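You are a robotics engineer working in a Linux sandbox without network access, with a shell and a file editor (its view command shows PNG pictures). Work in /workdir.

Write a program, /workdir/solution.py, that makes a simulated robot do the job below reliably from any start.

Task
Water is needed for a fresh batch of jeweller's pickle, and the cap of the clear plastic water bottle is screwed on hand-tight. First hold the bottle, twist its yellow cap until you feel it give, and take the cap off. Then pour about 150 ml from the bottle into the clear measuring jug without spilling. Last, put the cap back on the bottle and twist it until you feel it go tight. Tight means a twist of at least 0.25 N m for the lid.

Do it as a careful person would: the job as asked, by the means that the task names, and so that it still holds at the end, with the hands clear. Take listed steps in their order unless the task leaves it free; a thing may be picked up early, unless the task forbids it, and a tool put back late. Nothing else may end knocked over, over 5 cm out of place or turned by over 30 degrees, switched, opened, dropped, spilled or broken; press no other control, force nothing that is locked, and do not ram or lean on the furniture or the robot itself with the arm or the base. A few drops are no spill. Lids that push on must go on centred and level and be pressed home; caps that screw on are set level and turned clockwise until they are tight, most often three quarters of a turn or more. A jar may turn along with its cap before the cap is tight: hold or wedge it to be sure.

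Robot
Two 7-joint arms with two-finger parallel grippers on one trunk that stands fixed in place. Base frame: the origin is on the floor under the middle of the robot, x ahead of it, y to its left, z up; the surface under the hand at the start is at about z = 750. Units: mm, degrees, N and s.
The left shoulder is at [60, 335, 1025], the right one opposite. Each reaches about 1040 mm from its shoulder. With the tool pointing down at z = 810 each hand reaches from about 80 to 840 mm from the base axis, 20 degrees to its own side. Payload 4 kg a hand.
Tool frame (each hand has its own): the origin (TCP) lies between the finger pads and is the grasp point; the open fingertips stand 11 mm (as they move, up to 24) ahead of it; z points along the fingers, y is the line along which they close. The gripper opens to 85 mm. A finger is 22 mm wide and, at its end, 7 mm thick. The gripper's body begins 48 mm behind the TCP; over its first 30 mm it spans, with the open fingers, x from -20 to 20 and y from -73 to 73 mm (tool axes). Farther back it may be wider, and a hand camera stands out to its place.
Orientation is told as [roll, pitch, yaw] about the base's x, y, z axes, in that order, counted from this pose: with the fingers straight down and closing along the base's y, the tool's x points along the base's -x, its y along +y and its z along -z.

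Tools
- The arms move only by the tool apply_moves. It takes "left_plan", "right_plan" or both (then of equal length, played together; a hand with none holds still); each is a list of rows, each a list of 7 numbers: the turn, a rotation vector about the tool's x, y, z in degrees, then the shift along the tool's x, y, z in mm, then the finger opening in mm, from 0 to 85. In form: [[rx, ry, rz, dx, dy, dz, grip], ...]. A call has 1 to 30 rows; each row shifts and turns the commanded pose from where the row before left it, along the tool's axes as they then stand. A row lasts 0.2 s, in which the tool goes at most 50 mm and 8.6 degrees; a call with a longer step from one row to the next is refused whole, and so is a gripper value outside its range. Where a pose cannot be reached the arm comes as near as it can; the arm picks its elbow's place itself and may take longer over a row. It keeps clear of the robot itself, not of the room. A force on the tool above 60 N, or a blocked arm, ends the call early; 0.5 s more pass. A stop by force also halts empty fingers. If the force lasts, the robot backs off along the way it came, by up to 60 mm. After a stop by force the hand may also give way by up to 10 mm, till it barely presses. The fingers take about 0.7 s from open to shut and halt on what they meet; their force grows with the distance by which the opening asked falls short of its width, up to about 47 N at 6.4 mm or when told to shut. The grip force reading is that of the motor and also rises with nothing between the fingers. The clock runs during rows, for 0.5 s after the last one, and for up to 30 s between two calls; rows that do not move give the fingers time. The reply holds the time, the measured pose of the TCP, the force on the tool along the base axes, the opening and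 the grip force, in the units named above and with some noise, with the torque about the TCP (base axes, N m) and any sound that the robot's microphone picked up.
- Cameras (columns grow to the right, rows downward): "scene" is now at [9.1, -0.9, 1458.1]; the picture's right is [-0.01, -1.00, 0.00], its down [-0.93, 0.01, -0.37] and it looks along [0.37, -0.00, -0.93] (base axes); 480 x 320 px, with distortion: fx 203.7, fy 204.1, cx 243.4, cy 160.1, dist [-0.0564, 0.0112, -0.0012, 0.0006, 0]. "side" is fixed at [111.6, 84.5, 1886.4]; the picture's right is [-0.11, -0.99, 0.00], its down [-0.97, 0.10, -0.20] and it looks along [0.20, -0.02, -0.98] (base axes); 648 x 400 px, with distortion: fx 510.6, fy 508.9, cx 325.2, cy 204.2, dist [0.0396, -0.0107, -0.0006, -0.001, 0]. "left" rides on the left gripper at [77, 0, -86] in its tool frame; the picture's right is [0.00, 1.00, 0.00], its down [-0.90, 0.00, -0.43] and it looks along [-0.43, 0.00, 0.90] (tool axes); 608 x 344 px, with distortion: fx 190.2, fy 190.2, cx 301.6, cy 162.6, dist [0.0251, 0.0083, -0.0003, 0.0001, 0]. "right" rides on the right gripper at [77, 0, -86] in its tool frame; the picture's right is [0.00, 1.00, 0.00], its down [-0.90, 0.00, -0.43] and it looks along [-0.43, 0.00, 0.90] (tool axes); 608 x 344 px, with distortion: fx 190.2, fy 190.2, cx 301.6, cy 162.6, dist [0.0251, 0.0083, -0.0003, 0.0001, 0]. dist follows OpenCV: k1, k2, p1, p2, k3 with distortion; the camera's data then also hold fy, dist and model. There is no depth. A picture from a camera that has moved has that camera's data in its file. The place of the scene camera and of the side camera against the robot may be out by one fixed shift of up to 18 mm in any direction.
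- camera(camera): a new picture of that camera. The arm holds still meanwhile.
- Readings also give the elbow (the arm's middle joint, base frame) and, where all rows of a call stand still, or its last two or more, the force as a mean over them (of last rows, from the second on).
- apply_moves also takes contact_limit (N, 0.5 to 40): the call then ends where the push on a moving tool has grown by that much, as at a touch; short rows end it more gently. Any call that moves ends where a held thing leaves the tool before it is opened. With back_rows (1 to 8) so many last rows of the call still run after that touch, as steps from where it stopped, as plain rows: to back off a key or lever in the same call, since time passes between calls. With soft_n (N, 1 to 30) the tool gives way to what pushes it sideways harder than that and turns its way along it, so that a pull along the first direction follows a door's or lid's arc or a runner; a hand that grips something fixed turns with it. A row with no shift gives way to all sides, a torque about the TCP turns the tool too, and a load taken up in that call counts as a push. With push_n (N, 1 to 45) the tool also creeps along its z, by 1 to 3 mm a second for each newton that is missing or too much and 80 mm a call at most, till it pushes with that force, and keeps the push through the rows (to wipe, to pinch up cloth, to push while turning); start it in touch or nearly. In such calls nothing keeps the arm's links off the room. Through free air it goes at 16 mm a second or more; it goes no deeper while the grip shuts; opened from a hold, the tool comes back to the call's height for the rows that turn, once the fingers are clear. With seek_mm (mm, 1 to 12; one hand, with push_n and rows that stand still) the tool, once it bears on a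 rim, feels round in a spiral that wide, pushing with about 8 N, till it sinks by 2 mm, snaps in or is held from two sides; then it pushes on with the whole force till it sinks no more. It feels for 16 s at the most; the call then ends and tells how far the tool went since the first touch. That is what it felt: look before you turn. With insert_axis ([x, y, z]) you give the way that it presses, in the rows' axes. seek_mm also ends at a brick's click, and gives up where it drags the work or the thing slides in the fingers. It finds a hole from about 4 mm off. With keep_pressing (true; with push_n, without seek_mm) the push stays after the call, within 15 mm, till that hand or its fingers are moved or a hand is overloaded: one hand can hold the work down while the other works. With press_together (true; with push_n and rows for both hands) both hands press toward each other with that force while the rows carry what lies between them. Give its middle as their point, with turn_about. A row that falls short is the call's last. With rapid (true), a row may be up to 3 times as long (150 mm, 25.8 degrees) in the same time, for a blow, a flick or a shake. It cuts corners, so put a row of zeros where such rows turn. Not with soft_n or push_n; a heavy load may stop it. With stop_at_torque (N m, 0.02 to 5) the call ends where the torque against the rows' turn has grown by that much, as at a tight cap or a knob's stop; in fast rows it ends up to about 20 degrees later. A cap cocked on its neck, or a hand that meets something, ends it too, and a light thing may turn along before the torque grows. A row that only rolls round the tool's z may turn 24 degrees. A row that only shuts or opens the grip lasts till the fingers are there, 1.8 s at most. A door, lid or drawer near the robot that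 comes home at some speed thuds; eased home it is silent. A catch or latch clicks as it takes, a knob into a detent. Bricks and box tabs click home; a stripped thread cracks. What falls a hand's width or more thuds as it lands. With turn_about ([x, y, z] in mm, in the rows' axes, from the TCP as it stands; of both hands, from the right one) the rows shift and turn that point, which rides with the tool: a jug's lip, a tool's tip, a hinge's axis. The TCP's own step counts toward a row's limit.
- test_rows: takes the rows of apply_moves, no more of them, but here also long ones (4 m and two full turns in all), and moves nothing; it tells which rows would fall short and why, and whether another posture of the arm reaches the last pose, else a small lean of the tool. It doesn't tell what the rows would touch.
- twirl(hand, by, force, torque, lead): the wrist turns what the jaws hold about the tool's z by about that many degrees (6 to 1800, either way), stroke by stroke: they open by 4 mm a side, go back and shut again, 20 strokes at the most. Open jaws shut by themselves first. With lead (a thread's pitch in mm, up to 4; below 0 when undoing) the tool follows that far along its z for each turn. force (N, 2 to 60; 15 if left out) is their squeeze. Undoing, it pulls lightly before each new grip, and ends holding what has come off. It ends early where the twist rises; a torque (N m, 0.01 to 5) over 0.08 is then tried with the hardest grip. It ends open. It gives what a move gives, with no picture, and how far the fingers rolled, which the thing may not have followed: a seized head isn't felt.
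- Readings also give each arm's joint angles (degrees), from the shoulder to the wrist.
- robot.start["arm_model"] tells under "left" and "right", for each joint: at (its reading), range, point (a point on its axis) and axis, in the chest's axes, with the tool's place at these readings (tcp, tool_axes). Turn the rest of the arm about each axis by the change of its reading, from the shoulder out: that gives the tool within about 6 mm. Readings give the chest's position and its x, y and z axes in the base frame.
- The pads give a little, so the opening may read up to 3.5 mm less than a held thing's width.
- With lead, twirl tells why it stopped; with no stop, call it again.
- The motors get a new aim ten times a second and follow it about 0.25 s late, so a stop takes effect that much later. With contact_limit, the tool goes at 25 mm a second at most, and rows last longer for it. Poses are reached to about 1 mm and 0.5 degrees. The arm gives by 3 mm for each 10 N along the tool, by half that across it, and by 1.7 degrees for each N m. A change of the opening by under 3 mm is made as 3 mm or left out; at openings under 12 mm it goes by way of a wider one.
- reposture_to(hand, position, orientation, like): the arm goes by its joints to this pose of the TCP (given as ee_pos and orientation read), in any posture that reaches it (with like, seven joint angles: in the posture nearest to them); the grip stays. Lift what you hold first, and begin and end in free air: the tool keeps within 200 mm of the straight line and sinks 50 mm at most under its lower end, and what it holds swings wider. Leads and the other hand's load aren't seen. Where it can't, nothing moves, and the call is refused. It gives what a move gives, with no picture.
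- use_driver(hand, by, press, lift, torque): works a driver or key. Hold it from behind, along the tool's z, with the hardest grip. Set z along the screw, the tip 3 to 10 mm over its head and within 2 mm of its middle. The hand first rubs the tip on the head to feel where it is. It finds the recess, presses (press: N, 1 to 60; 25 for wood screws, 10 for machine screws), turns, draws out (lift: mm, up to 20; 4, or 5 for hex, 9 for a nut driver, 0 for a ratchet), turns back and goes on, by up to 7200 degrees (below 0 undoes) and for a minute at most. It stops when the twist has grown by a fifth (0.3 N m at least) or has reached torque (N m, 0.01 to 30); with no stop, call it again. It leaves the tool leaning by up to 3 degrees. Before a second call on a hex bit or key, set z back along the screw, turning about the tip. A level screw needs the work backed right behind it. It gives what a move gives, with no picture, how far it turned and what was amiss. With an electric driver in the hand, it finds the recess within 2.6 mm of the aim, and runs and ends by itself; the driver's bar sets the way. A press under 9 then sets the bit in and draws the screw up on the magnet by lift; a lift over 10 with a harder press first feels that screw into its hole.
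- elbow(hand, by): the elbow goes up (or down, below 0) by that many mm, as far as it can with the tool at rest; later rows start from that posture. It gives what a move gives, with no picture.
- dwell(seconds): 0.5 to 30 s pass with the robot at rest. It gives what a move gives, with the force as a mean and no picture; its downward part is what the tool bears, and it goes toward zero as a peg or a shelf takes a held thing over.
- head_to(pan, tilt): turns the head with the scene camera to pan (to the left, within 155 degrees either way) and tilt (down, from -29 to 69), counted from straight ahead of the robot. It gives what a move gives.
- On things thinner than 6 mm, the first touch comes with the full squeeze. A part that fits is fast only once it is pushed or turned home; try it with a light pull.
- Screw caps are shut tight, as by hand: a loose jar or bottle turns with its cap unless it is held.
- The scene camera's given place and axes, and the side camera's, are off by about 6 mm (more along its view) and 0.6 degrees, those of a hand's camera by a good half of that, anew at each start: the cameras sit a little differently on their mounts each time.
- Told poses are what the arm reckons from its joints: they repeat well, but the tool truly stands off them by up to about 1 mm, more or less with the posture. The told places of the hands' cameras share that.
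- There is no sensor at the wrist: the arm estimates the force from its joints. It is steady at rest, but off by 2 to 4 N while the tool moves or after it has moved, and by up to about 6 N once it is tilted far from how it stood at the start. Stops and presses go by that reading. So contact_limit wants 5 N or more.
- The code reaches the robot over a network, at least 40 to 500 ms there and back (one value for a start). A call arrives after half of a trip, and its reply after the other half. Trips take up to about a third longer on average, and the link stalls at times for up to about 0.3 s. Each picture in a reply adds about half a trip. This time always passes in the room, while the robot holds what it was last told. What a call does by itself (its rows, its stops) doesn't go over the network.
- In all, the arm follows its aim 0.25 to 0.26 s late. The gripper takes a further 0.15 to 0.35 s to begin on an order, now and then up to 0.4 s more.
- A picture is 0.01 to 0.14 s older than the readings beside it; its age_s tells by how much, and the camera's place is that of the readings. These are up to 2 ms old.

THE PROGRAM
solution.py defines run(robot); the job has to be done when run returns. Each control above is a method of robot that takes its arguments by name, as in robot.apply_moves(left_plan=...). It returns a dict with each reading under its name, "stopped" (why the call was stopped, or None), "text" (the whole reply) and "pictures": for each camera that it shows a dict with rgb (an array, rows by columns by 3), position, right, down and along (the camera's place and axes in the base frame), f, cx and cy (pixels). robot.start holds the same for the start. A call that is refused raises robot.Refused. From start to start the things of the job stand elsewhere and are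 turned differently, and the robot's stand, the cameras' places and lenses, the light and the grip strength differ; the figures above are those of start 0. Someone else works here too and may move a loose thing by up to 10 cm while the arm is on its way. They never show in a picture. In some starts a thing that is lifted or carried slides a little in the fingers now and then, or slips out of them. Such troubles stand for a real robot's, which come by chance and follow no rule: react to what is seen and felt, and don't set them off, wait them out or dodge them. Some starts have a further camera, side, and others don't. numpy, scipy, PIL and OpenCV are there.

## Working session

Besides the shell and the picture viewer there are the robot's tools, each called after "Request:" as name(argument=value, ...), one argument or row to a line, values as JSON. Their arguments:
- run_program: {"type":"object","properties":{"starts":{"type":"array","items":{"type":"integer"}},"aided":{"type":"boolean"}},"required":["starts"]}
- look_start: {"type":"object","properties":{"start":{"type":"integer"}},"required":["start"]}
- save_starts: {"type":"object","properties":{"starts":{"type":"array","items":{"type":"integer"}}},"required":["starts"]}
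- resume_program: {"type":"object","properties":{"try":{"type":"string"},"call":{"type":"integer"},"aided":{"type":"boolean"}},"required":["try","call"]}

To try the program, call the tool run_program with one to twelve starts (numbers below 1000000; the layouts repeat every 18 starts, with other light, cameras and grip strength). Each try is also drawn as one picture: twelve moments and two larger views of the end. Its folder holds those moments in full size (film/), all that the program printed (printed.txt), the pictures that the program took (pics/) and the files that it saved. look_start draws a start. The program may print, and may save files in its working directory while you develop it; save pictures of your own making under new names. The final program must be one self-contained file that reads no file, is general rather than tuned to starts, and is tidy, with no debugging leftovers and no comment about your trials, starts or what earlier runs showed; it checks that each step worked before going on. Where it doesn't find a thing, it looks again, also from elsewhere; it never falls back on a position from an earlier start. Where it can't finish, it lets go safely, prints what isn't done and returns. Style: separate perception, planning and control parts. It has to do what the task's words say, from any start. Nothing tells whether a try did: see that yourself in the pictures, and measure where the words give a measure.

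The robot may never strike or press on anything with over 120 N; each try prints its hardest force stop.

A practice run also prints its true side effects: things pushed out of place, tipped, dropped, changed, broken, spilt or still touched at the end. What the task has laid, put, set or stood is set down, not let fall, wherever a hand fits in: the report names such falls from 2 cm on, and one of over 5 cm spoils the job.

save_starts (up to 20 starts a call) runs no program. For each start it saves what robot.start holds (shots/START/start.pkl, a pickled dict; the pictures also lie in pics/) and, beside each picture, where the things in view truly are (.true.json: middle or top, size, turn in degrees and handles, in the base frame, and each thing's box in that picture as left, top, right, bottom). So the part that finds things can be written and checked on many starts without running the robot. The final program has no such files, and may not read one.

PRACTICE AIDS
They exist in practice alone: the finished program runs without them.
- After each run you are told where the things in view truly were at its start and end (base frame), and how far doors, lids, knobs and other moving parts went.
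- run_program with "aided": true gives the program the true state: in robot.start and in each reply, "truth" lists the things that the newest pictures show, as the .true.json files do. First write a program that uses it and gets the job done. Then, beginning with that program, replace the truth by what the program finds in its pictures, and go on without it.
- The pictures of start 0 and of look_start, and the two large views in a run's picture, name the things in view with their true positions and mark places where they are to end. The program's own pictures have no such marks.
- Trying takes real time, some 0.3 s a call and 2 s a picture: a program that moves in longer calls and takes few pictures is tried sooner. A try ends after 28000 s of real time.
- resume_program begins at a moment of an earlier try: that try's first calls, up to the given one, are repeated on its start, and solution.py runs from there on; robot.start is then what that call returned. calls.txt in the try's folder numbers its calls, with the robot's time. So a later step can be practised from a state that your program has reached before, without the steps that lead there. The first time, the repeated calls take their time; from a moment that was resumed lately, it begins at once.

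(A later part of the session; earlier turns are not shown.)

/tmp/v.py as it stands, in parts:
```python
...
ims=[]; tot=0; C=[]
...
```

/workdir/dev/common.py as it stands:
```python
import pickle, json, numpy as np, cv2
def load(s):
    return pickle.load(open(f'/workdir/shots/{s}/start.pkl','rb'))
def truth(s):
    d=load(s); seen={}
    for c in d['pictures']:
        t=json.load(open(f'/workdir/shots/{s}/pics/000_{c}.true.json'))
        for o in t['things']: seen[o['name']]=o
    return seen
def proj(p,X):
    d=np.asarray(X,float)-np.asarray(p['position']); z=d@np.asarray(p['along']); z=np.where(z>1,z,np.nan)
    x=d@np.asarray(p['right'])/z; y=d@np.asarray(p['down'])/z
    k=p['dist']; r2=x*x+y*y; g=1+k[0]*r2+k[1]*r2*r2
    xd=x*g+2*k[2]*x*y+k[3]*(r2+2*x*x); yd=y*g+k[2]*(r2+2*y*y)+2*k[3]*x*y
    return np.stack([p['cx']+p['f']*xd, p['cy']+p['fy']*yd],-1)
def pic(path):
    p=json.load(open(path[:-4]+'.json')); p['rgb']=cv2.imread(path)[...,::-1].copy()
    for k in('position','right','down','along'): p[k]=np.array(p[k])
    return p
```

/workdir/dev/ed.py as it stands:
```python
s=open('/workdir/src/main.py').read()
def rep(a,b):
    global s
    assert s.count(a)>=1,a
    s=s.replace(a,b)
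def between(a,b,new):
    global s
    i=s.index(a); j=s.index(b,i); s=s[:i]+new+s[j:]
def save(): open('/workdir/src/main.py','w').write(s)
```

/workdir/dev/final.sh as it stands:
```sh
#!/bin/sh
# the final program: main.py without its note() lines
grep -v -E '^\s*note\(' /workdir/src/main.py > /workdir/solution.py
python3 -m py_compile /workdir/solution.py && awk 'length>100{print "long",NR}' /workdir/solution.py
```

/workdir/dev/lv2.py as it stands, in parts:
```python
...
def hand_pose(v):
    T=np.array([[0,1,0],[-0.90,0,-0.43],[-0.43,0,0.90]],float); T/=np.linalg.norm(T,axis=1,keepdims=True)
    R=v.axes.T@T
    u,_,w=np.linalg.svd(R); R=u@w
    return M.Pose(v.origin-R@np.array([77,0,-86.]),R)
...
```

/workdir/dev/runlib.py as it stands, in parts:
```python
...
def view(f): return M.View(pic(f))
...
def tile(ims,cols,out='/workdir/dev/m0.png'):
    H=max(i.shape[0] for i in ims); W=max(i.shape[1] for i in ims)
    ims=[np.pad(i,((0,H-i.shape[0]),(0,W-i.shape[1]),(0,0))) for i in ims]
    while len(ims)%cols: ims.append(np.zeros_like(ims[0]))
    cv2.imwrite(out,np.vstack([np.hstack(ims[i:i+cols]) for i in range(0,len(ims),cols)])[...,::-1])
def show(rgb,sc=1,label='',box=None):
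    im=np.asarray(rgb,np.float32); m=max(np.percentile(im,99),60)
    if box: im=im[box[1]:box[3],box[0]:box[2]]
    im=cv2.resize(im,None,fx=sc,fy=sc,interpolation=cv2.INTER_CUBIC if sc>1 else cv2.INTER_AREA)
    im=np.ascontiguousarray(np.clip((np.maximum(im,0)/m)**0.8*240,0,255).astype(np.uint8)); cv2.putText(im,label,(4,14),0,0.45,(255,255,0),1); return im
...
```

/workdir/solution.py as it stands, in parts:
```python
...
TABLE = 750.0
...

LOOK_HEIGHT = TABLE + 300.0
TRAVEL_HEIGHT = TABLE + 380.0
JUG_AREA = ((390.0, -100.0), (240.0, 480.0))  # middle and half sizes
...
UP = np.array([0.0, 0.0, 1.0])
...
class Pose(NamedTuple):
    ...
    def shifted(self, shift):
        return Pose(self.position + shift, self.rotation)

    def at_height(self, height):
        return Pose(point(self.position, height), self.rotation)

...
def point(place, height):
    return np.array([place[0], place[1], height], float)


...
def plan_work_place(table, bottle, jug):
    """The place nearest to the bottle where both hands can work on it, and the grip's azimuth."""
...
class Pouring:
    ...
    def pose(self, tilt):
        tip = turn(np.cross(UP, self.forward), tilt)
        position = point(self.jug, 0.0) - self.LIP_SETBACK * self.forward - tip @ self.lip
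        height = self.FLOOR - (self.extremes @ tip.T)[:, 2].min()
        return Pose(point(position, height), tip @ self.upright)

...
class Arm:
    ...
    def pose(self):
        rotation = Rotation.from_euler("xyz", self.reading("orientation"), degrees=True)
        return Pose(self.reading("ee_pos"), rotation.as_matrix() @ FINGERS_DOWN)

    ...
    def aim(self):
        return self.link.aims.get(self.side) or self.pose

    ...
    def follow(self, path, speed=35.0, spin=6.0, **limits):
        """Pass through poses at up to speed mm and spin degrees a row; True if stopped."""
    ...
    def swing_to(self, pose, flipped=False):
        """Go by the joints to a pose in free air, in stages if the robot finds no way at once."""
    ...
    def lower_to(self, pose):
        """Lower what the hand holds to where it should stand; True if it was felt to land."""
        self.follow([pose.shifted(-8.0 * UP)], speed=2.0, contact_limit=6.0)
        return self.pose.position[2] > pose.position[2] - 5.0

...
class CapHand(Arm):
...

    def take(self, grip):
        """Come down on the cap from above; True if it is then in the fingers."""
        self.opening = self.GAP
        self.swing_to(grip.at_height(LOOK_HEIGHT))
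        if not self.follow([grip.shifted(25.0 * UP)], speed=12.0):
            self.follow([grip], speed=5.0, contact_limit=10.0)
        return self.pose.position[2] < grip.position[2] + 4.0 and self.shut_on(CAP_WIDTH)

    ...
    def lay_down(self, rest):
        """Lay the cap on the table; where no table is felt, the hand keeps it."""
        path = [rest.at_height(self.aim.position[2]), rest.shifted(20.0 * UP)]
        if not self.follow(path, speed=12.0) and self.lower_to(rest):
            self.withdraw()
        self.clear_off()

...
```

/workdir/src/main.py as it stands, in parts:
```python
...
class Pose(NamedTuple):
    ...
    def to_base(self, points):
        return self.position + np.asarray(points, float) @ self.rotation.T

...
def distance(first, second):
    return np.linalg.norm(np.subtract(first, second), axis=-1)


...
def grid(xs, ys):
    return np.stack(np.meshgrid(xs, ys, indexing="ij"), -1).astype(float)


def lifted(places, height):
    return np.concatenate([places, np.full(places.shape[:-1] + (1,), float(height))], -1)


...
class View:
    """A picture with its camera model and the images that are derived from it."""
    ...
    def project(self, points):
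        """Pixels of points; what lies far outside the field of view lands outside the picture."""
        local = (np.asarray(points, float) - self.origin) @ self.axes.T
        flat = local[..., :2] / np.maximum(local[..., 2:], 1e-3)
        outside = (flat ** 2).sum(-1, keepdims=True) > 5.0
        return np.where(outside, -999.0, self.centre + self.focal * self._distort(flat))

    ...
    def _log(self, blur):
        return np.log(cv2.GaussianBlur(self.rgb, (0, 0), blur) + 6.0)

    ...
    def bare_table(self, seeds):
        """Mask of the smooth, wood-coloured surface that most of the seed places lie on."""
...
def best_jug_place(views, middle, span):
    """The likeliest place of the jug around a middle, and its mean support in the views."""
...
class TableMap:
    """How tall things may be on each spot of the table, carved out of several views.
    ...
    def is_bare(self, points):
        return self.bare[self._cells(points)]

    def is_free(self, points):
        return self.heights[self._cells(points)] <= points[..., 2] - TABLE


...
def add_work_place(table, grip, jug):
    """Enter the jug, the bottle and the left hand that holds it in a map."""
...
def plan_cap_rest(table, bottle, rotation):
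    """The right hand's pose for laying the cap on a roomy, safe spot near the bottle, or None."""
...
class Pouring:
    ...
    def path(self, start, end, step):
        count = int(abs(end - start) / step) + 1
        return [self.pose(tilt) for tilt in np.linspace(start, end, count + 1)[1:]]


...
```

```bash
cd /workdir/dev; cat > maps.py <<'EOF'
from lv2 import *
def setup(d):
    fs=sorted(glob.glob(d+'/pics/*.png'),key=lambda f:int(os.path.basename(f).split('_')[0]))
    views=[];names=[];rot=None;grip=None
    for f in fs:
        v=view(f); cam=os.path.basename(f)[:-4].split('_')[1]
        if cam in('left','right'):
            p=hand_pose(v)
            if rot is None and cam=='right' and abs(p.position[2]-980)<8: rot=p.rotation; continue
            if rot is not None and cam=='left': grip=p; break
            if p.position[2]<1040 or p.rotation[2,2]>-0.9: continue
        if rot is None: views.append(v); names.append(os.path.basename(f)[:-4])
    return views,names,rot,grip,grip.to_base(M.FOOT_IN_TOOL)[:2]
def seeds_of(place):
    P=M.TableMap.CORNER+5*M.grid(np.arange(180),np.arange(310)); return P[M.distance(P,place)<170]
if __name__=='__main__':
    d=glob.glob('/workdir/runs/02[01]_start'+sys.argv[1])[0]
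    views,names,rot,grip,bottle=setup(d); ims=[]
    for v,n in zip(views,names):
        b=v.bare_table(seeds_of(bottle))>0.5
        im=show(v.rgb,1,n); im[b]=(im[b]*0.6+np.array([0,100,0])).astype(np.uint8)
        ims.append(cv2.resize(im,(470,270),interpolation=cv2.INTER_AREA))
    tile(ims,4)
EOF
python3 maps.py 1055
```

```text
(no output)
```

View /workdir/dev/m0.png

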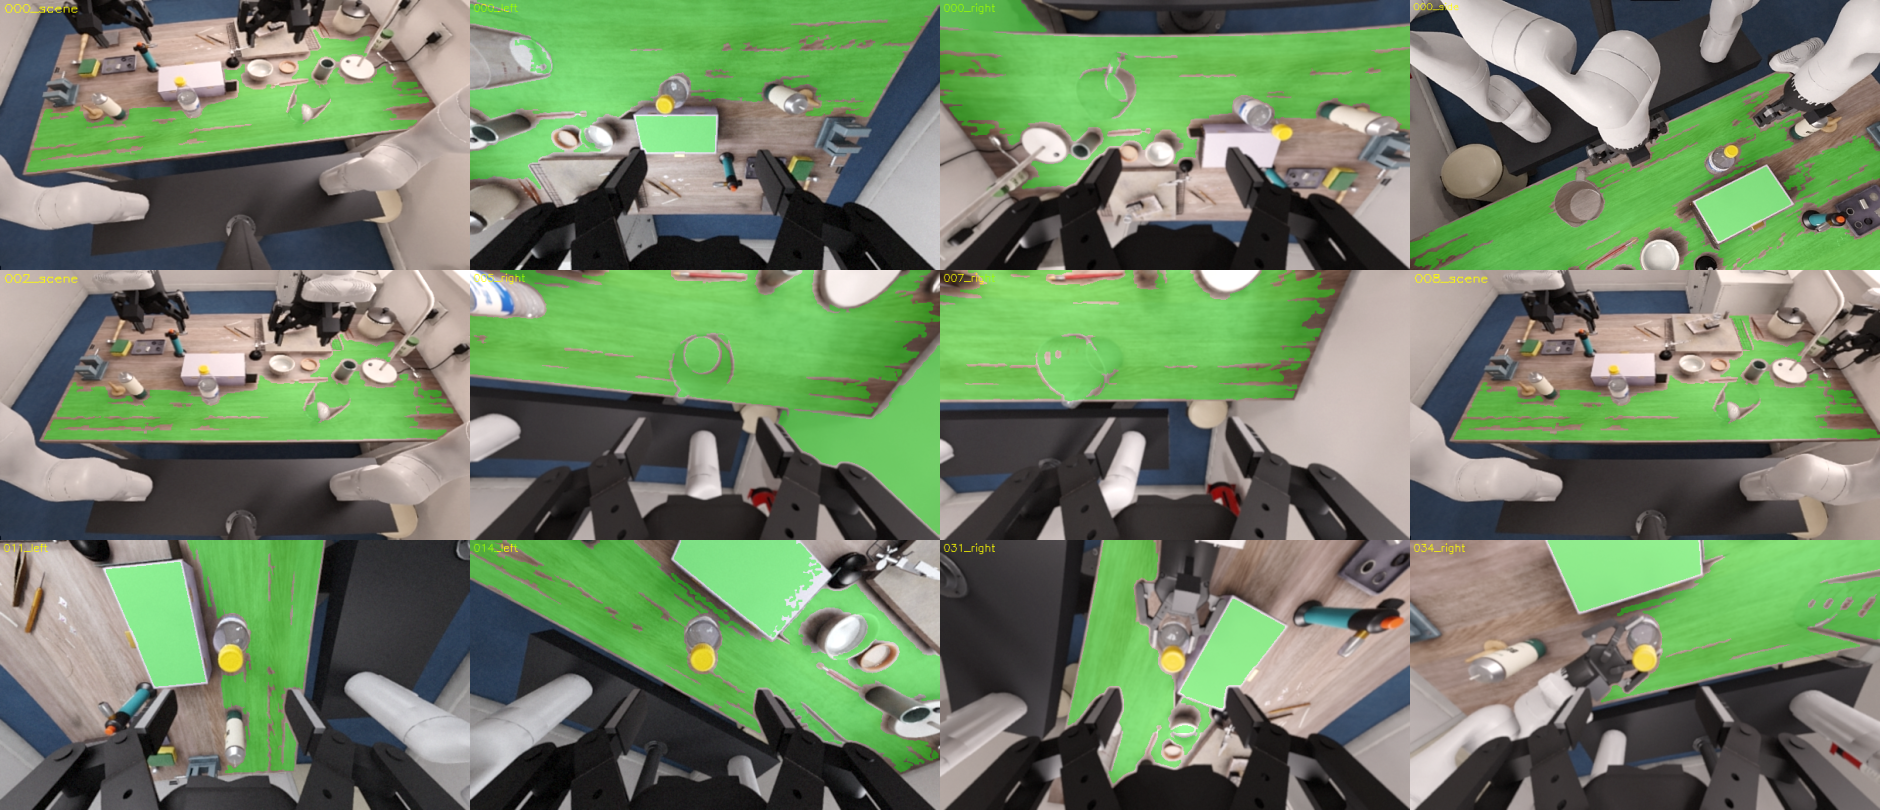

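```bash
cd /workdir/dev; cat > comp.py <<'EOF'
from maps import *
from common import truth
import pickle
def lid_of(start):
    t=truth(start%18)
    for k,o in t.items():
        if k=='lilac case lid': return o
def parts(self,seeds):
    log = self._log(1.2)
    features = np.dstack([log.mean(-1), log[..., 0] - log[..., 1], log[..., 1] - log[..., 2]])
    pixels = self.project(M.lifted(seeds, M.TABLE)).astype(int)
    columns, rows = pixels[((pixels >= 0) & (pixels < log.shape[1::-1])).all(-1)].T
    warm = features[rows, columns][features[rows, columns, 1] > 0.02]
    if len(warm) < 30: return []
    F=features - np.median(warm, 0)
    light, redness, yellowness = np.moveaxis(F, -1, 0)
    wooden = ((light > -0.9) & (light < 0.7) & (redness > -0.14) & (redness < 0.22) & (abs(yellowness - 0.6 * redness) < 0.08))
    slopes = [cv2.Sobel(features * np.float32([1, 3, 3]), cv2.CV_32F, *order) / 8 for order in ((0, 1), (1, 0))]
    smooth = np.sqrt(np.square(slopes).sum((0, -1))) < 0.05
    labels, count = ndimage.label(ndimage.binary_opening(wooden & smooth, np.ones((3, 3))))
    cnt=np.bincount(labels[rows, columns], minlength=count + 1)/len(rows)
    out=[]
    for l in np.flatnonzero(cnt>0.12):
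        if l==0: continue
        at=labels[rows,columns]==l
        out.append((labels==l,cnt[l],np.median(F[rows[at],columns[at]],0),cnt[1:].max()))
    return out
if __name__=='__main__':
    rows=[]
    for d in sorted(glob.glob('/workdir/runs/01[89]_*')+glob.glob('/workdir/runs/02[01]_*')):
        s=int(d[-4:]); views,names,rot,grip,bottle=setup(d)
        import re
        o=lid_of(s)
        if o is None:
            c={0:(672,54),16:(672,54)}.get(s%18)
            if c is None: print('no lid',s); continue
        else: c=o['centre'][:2]
        lid=M.lifted(np.array(c)+M.grid(np.arange(-35,36,10.),np.arange(-80,81,10.)).reshape(-1,2),826)
        for v,n in zip(views,names):
            px=v.project(lid).astype(int); ok=((px>=0)&(px<v.rgb.shape[1::-1])).all(-1); px=px[ok]
            for m,share,f,top in parts(v,seeds_of(bottle)):
                cover=m[px[:,1],px[:,0]].mean() if len(px)>10 else 0
                rows.append((s,n,share,top,cover,m.sum(),*f))
    pickle.dump(rows,open('comp.pkl','wb'))
    A=np.array([r[2:] for r in rows])
    for r in rows:
        if r[4]>0.15: print('LID',r[0],r[1],np.round(r[2:],2).tolist())
    T=A[A[:,2]<=0.15]; print(len(T)); print(np.percentile(T[:,4:],[0,0.5,2,50,98,99.5,100],axis=0).round(3))
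EOF
python3 comp.py
```

```text
no lid 1022
no lid 1040
LID 1015 000_side [0.12, 0.36, 0.57, 11474.0, 0.62, -0.12, -0.05]
LID 1017 033_left [0.68, 0.68, 1.0, 61169.0, 0.04, -0.0, -0.01]
LID 1020 000_side [0.23, 0.23, 0.59, 19456.0, 0.24, -0.13, -0.07]
LID 1023 000_side [0.19, 0.3, 0.93, 48045.0, 0.09, -0.1, -0.04]
LID 1025 000_right [0.16, 0.45, 1.0, 6824.0, 0.52, -0.12, -0.12]
LID 1025 000_side [0.41, 0.41, 0.61, 15711.0, 0.47, -0.04, -0.01]
LID 1032 000_side [0.26, 0.26, 0.76, 10111.0, 0.53, -0.12, -0.06]
LID 1037 052_right [0.13, 0.34, 1.0, 9237.0, 0.55, -0.09, -0.12]
LID 1055 000_left [0.14, 0.54, 1.0, 4484.0, 0.56, -0.12, -0.12]
LID 1055 000_side [0.21, 0.52, 1.0, 7546.0, 0.53, -0.12, -0.13]
LID 1055 011_left [0.16, 0.5, 1.0, 12715.0, 0.6, -0.13, -0.13]
LID 1055 014_left [0.19, 0.51, 0.99, 13590.0, 0.62, -0.13, -0.13]
LID 1055 031_right [0.15, 0.3, 0.99, 8866.0, 0.46, -0.05, -0.05]
LID 1055 034_right [0.2, 0.32, 1.0, 12501.0, 0.45, -0.07, -0.08]
611
[[-0.858 -0.13  -0.098]
 [-0.564 -0.075 -0.063]
 [-0.053 -0.018 -0.011]
 [ 0.041  0.     0.001]
 [ 0.214  0.034  0.029]
 [ 0.294  0.07   0.061]
 [ 0.51   0.155  0.127]]
```

```bash
cd /workdir/dev; python3 -c "
from common import *
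t=truth(11)
for k in ('lilac case','lilac case lid','butane can'): print(k,t[k]['centre'],t[k].get('size'))"
cat > comp2.py <<'EOF'
from maps import *
from common import truth
import multiprocessing as mp
def make(mode):
  def bare_table(self,seeds):
    log = self._log(1.2)
    features = np.dstack([log.mean(-1), log[..., 0] - log[..., 1], log[..., 1] - log[..., 2]])
    pixels = self.project(M.lifted(seeds, M.TABLE)).astype(int)
    columns, rows = pixels[((pixels >= 0) & (pixels < log.shape[1::-1])).all(-1)].T
    warm = features[rows, columns][features[rows, columns, 1] > 0.02]
    if len(warm) < 30: return np.zeros(log.shape[:2], np.float32)
    light, redness, yellowness = np.moveaxis(features - np.median(warm, 0), -1, 0)
    wooden = ((light > -0.9) & (light < 0.7) & (redness > -0.14) & (redness < 0.22) & (abs(yellowness - 0.6 * redness) < 0.08))
    pallor=light-2*redness
    if 'p' in mode: wooden&=pallor<0.7
    if 'q' in mode: wooden&=pallor<0.55
    slopes = [cv2.Sobel(features * np.float32([1, 3, 3]), cv2.CV_32F, *order) / 8 for order in ((0, 1), (1, 0))]
    smooth = np.sqrt(np.square(slopes).sum((0, -1))) < 0.05
    labels, count = ndimage.label(ndimage.binary_opening(wooden & smooth, np.ones((3, 3))))
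    if 'c' in mode:
        like=(abs(light)<0.3)&(abs(redness)<0.06)
        seeded = np.bincount(labels[rows, columns],like[rows,columns], minlength=count + 1) > 0.10 * len(rows)
    else: seeded = np.bincount(labels[rows, columns], minlength=count + 1) > 0.12 * len(rows)
    seeded[0] = False
    rest, _ = ndimage.label(~seeded[labels], np.ones((3, 3)))
    specks = np.bincount(rest.ravel()) < 60
    return (seeded[labels] | specks[rest]).astype(np.float32)
  return bare_table
MODES=['','c','cp','cq']
def one(d):
    s=int(d[-4:]); views,names,rot,grip,bottle=setup(d)
    o=truth(s%18).get('lilac case lid'); c=o['centre'][:2] if o else {0:(672,54),16:(672,54),14:(572,54)}[s%18]
    lid=M.lifted(np.array(c)+M.grid(np.arange(-40,41,5.),np.arange(-85,86,5.)).reshape(-1,2),750+50)
    jug,_=M.best_jug_place(views[:7],*M.JUG_AREA); out=[]
    for mode in MODES:
        M.View.bare_table=make(mode); t=M.TableMap(views,bottle)
        strip=M.grid(np.arange(c[0]-320,c[0]-80,5.),bottle[1]+np.arange(-300,100,5.)).reshape(-1,2)
        fb,ff,tb=t.is_bare(lid).mean(),t.is_free(lid).mean(),t.is_bare(strip).mean()
        r=M.plan_cap_rest(M.add_work_place(t,grip,jug),bottle,rot)
        out.append((fb,ff,tb,None if r is None else tuple(int(x) for x in r.position[:2])))
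    return s,out
if __name__=='__main__':
    cv2.setNumThreads(1)
    with mp.Pool(4) as p: R=p.map(one,sorted(glob.glob('/workdir/runs/01[89]_*')+glob.glob('/workdir/runs/02[01]_*')))
    for s,out in R:
        if max(o[1] for o in out)>0.1 or len({o[3] for o in out})>1: print(s,' | '.join('%.2f %.2f %.2f %s'%o for o in out))
    for i,m in enumerate(MODES): print(repr(m),np.mean([[o[i][j] for j in range(3)] for _,o in R],0).round(3),np.max([[o[i][j] for j in range(2)] for _,o in R],0).round(2),min(o[i][2] for _,o in R).round(2))
EOF
time python3 comp2.py
```

```text
1015 0.49 0.55 1.00 (364, 78) | 0.00 0.00 0.99 (364, 78) | 0.00 0.00 0.99 (364, 78) | 0.00 0.00 0.99 (364, 78)
1017 1.00 1.00 1.00 (371, 69) | 1.00 1.00 1.00 (371, 69) | 0.00 0.00 1.00 (371, 69) | 0.00 0.00 1.00 (371, 69)
1020 0.73 0.73 1.00 (387, -1) | 0.00 0.00 1.00 (357, -41) | 0.00 0.00 1.00 (357, -41) | 0.00 0.00 1.00 (357, -41)
1021 0.00 0.00 0.99 (489, -206) | 0.00 0.00 0.99 (489, -206) | 0.00 0.00 0.99 (259, 33) | 0.00 0.00 0.99 (259, 33)
1023 0.88 0.96 1.00 (353, 76) | 0.00 0.00 0.99 (353, 76) | 0.00 0.00 0.99 (353, 76) | 0.00 0.00 0.96 (353, 76)
1025 1.00 1.00 1.00 (360, 42) | 0.00 0.00 1.00 (360, 42) | 0.00 0.00 1.00 (360, 42) | 0.00 0.00 1.00 (360, 42)
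1032 0.75 0.80 1.00 (383, 160) | 0.00 0.00 1.00 (363, 140) | 0.00 0.00 1.00 (363, 140) | 0.00 0.00 1.00 (363, 140)
1037 0.61 0.61 0.99 (422, -59) | 0.00 0.00 0.99 (422, -59) | 0.00 0.00 0.99 (422, -59) | 0.00 0.00 0.99 (422, -59)
1053 0.00 0.00 1.00 (342, 58) | 0.00 0.00 1.00 (352, 58) | 0.00 0.00 1.00 (352, 58) | 0.00 0.00 1.00 (352, 58)
1055 1.00 1.00 1.00 (471, -39) | 0.00 0.00 1.00 (411, -49) | 0.00 0.00 1.00 (411, -49) | 0.00 0.00 1.00 (411, -49)
'' [0.134 0.139 0.998] [1. 1.] 0.98
'c' [0.021 0.021 0.998] [1. 1.] 0.98
'cp' [0.    0.    0.998] [0. 0.] 0.98
'cq' [0.    0.    0.997] [0. 0.] 0.96Traceback (most recent call last):
  File "<string>", line 4, in <module>
    for k in ('lilac case','lilac case lid','butane can'): print(k,t[k]['centre'],t[k].get('size'))
                                                                   ~^^^
KeyError: 'lilac case'

real	2m45.897s
user	5m17.676s
sys	0m7.299s
```

```bash
cd /workdir/src && cat > /tmp/e.py <<'EOF'
from ed import *
rep('''        wooden = ((light > -0.9) & (light < 0.7) & (redness > -0.14) & (redness < 0.22)
                  & (abs(yellowness - 0.6 * redness) < 0.08))
''','''        pale = (light > 0.7) | (light - 2.0 * redness > 0.7)
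        wooden = (~pale & (light > -0.9) & (redness > -0.14) & (redness < 0.22)
                  & (abs(yellowness - 0.6 * redness) < 0.08))
''')
rep('''        seeded = np.bincount(labels[rows, columns], minlength=count + 1) > 0.12 * len(rows)
''','''        typical = ((abs(light) < 0.3) & (abs(redness) < 0.06))[rows, columns]
        seeded = np.bincount(labels[rows, columns], typical, count + 1) > 0.1 * len(rows)
''')
rep('''LOOK_HEIGHT = TABLE + 300.0
''','''CLUTTER_HEIGHT = TABLE + 130.0
LOOK_HEIGHT = TABLE + 300.0
''')
rep('''    def take(self, grip):
        """Come down on the cap from above; True if it is then in the fingers."""
        self.opening = self.GAP
        self.swing_to(grip.at_height(LOOK_HEIGHT))
        if not self.follow([grip.shifted(25.0 * UP)], speed=12.0):
            self.follow([grip], speed=5.0, contact_limit=10.0)
''','''    def descend(self, pose):
        """Go over a pose and down to it, by feel where things may stand; True if stopped."""
        clear = max(pose.position[2] + 25.0, CLUTTER_HEIGHT)
        path = [pose.at_height(self.aim.position[2]), pose.at_height(clear)]
        return self.follow(path, speed=12.0) or self.follow([pose], speed=5.0, contact_limit=10.0)

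    def take(self, grip):
        """Come down on the cap from above; True if it is then in the fingers."""
        self.opening = self.GAP
        self.swing_to(grip.at_height(LOOK_HEIGHT))
        self.descend(grip)
''')
rep('''        path = [rest.at_height(self.aim.position[2]), rest.shifted(20.0 * UP)]
        if not self.follow(path, speed=12.0) and self.lower_to(rest):
''','''        if not self.descend(rest.shifted(20.0 * UP)) and self.lower_to(rest):
''')
save()
EOF
PYTHONPATH=../dev python3 /tmp/e.py; cd /workdir; sh dev/final.sh; cp solution.py dev/final_023.py; cd dev; (timeout 400 python3 mock.py 2>&1 | grep -E "Error|Trace|calls" | cut -c1-75 | awk '{print}' | grep -v "spilt 0 cap on 279") ; cat > comp3.py <<'EOF'
from maps import *
from common import truth
import multiprocessing as mp
def one(d):
    s=int(d[-4:]); views,names,rot,grip,bottle=setup(d); T=truth(s%18); home=np.array(T['water bottle']['centre'][:2])
    o=T.get('lilac case lid'); c=o['centre'][:2] if o else {0:(672,54),16:(672,54),14:(572,54)}[s%18]
    lid=M.lifted(np.array(c)+M.grid(np.arange(-40,41,5.),np.arange(-85,86,5.)).reshape(-1,2),800)
    jug,_=M.best_jug_place(views[:7],*M.JUG_AREA)
    k=next(i for i,n in enumerate(names) if n.endswith('left') and not n.startswith('000'))+2
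    t0=M.TableMap(views[:k],home); plan=M.plan_work_place(t0,home,jug)
    t=M.TableMap(views,bottle); ff=max(t.is_free(lid).mean(),t0.is_free(lid).mean())
    can=T.get('butane can'); cf=-1
    if can: cf=max(x.is_free(M.point(can['centre'],750+100)+12*M.CIRCLE).mean() for x in(t,t0))
    r=M.plan_cap_rest(M.add_work_place(t,grip,jug),bottle,rot)
    return s,ff,cf,plan and M.distance(plan[0],home),M.distance(bottle,home),r and r.position[0]-t.front, r and c[0]-r.position[0]
if __name__=='__main__':
    cv2.setNumThreads(1)
    with mp.Pool(4) as p: R=p.map(one,sorted(glob.glob('/workdir/runs/01[89]_*')+glob.glob('/workdir/runs/02[01]_*')))
    print('lid free max',max(r[1] for r in R),'can free',[(r[0],round(r[2],2)) for r in R if r[2]>0])
    print('no plan',[r[0] for r in R if r[3] is None],'shift differs',[(r[0],round(r[3]),round(r[4])) for r in R if r[3] is not None and abs(r[3]-r[4])>25])
    print('rest: none',[r[0] for r in R if r[5] is None],'edge<150',[(r[0],round(r[5])) for r in R if r[5] is not None and r[5]<150],'min to case',min(r[6] for r in R if r[6] is not None))
EOF
python3 comp3.py
```

```text
{'cap_drop': 1, 'cap_upside_down': 1} calls 345 jug 146 spilt 0 cap table 0
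{'bottle_lost': 1} calls 66 jug 0 spilt 0 cap table -120 foot [ 374. -210. 
{'no_jug': 1} calls 30 jug 0 spilt 0 cap on 270 foot [300. 150. 750.] hands
{'no_bottle': 1} calls 20 jug 0 spilt 0 cap on 270 foot [300. 150. 750.] ha
lid free max 0.0 can free [(1025, np.float64(0.28)), (1045, np.float64(0.28))]
no plan [] shift differs []
rest: none [1022, 1040] edge<150 [(1021, 29), (1039, 32), (1057, 39)] min to case 134.54660591081557
```

```bash
cd /workdir; sh dev/final.sh; cmp solution.py dev/final_023.py && echo same; grep -c "note" solution.py; diff dev/final_021.py solution.py
```

```text
same
0
63a64
> CLUTTER_HEIGHT = TABLE + 130.0
272c273,274
<         wooden = ((light > -0.9) & (light < 0.7) & (redness > -0.14) & (redness < 0.22)
---
>         pale = (light > 0.7) | (light - 2.0 * redness > 0.7)
>         wooden = (~pale & (light > -0.9) & (redness > -0.14) & (redness < 0.22)
278c280,281
<         seeded = np.bincount(labels[rows, columns], minlength=count + 1) > 0.12 * len(rows)
---
>         typical = ((abs(light) < 0.3) & (abs(redness) < 0.06))[rows, columns]
>         seeded = np.bincount(labels[rows, columns], typical, count + 1) > 0.1 * len(rows)
1184a1188,1193
>     def descend(self, pose):
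>         """Go over a pose and down to it, by feel where things may stand; True if stopped."""
>         clear = max(pose.position[2] + 25.0, CLUTTER_HEIGHT)
>         path = [pose.at_height(self.aim.position[2]), pose.at_height(clear)]
>         return self.follow(path, speed=12.0) or self.follow([pose], speed=5.0, contact_limit=10.0)
> 
1189,1190c1198
<         if not self.follow([grip.shifted(25.0 * UP)], speed=12.0):
<             self.follow([grip], speed=5.0, contact_limit=10.0)
---
>         self.descend(grip)
1233,1234c1241
<         path = [rest.at_height(self.aim.position[2]), rest.shifted(20.0 * UP)]
<         if not self.follow(path, speed=12.0) and self.lower_to(rest):
---
>         if not self.descend(rest.shifted(20.0 * UP)) and self.lower_to(rest):
```

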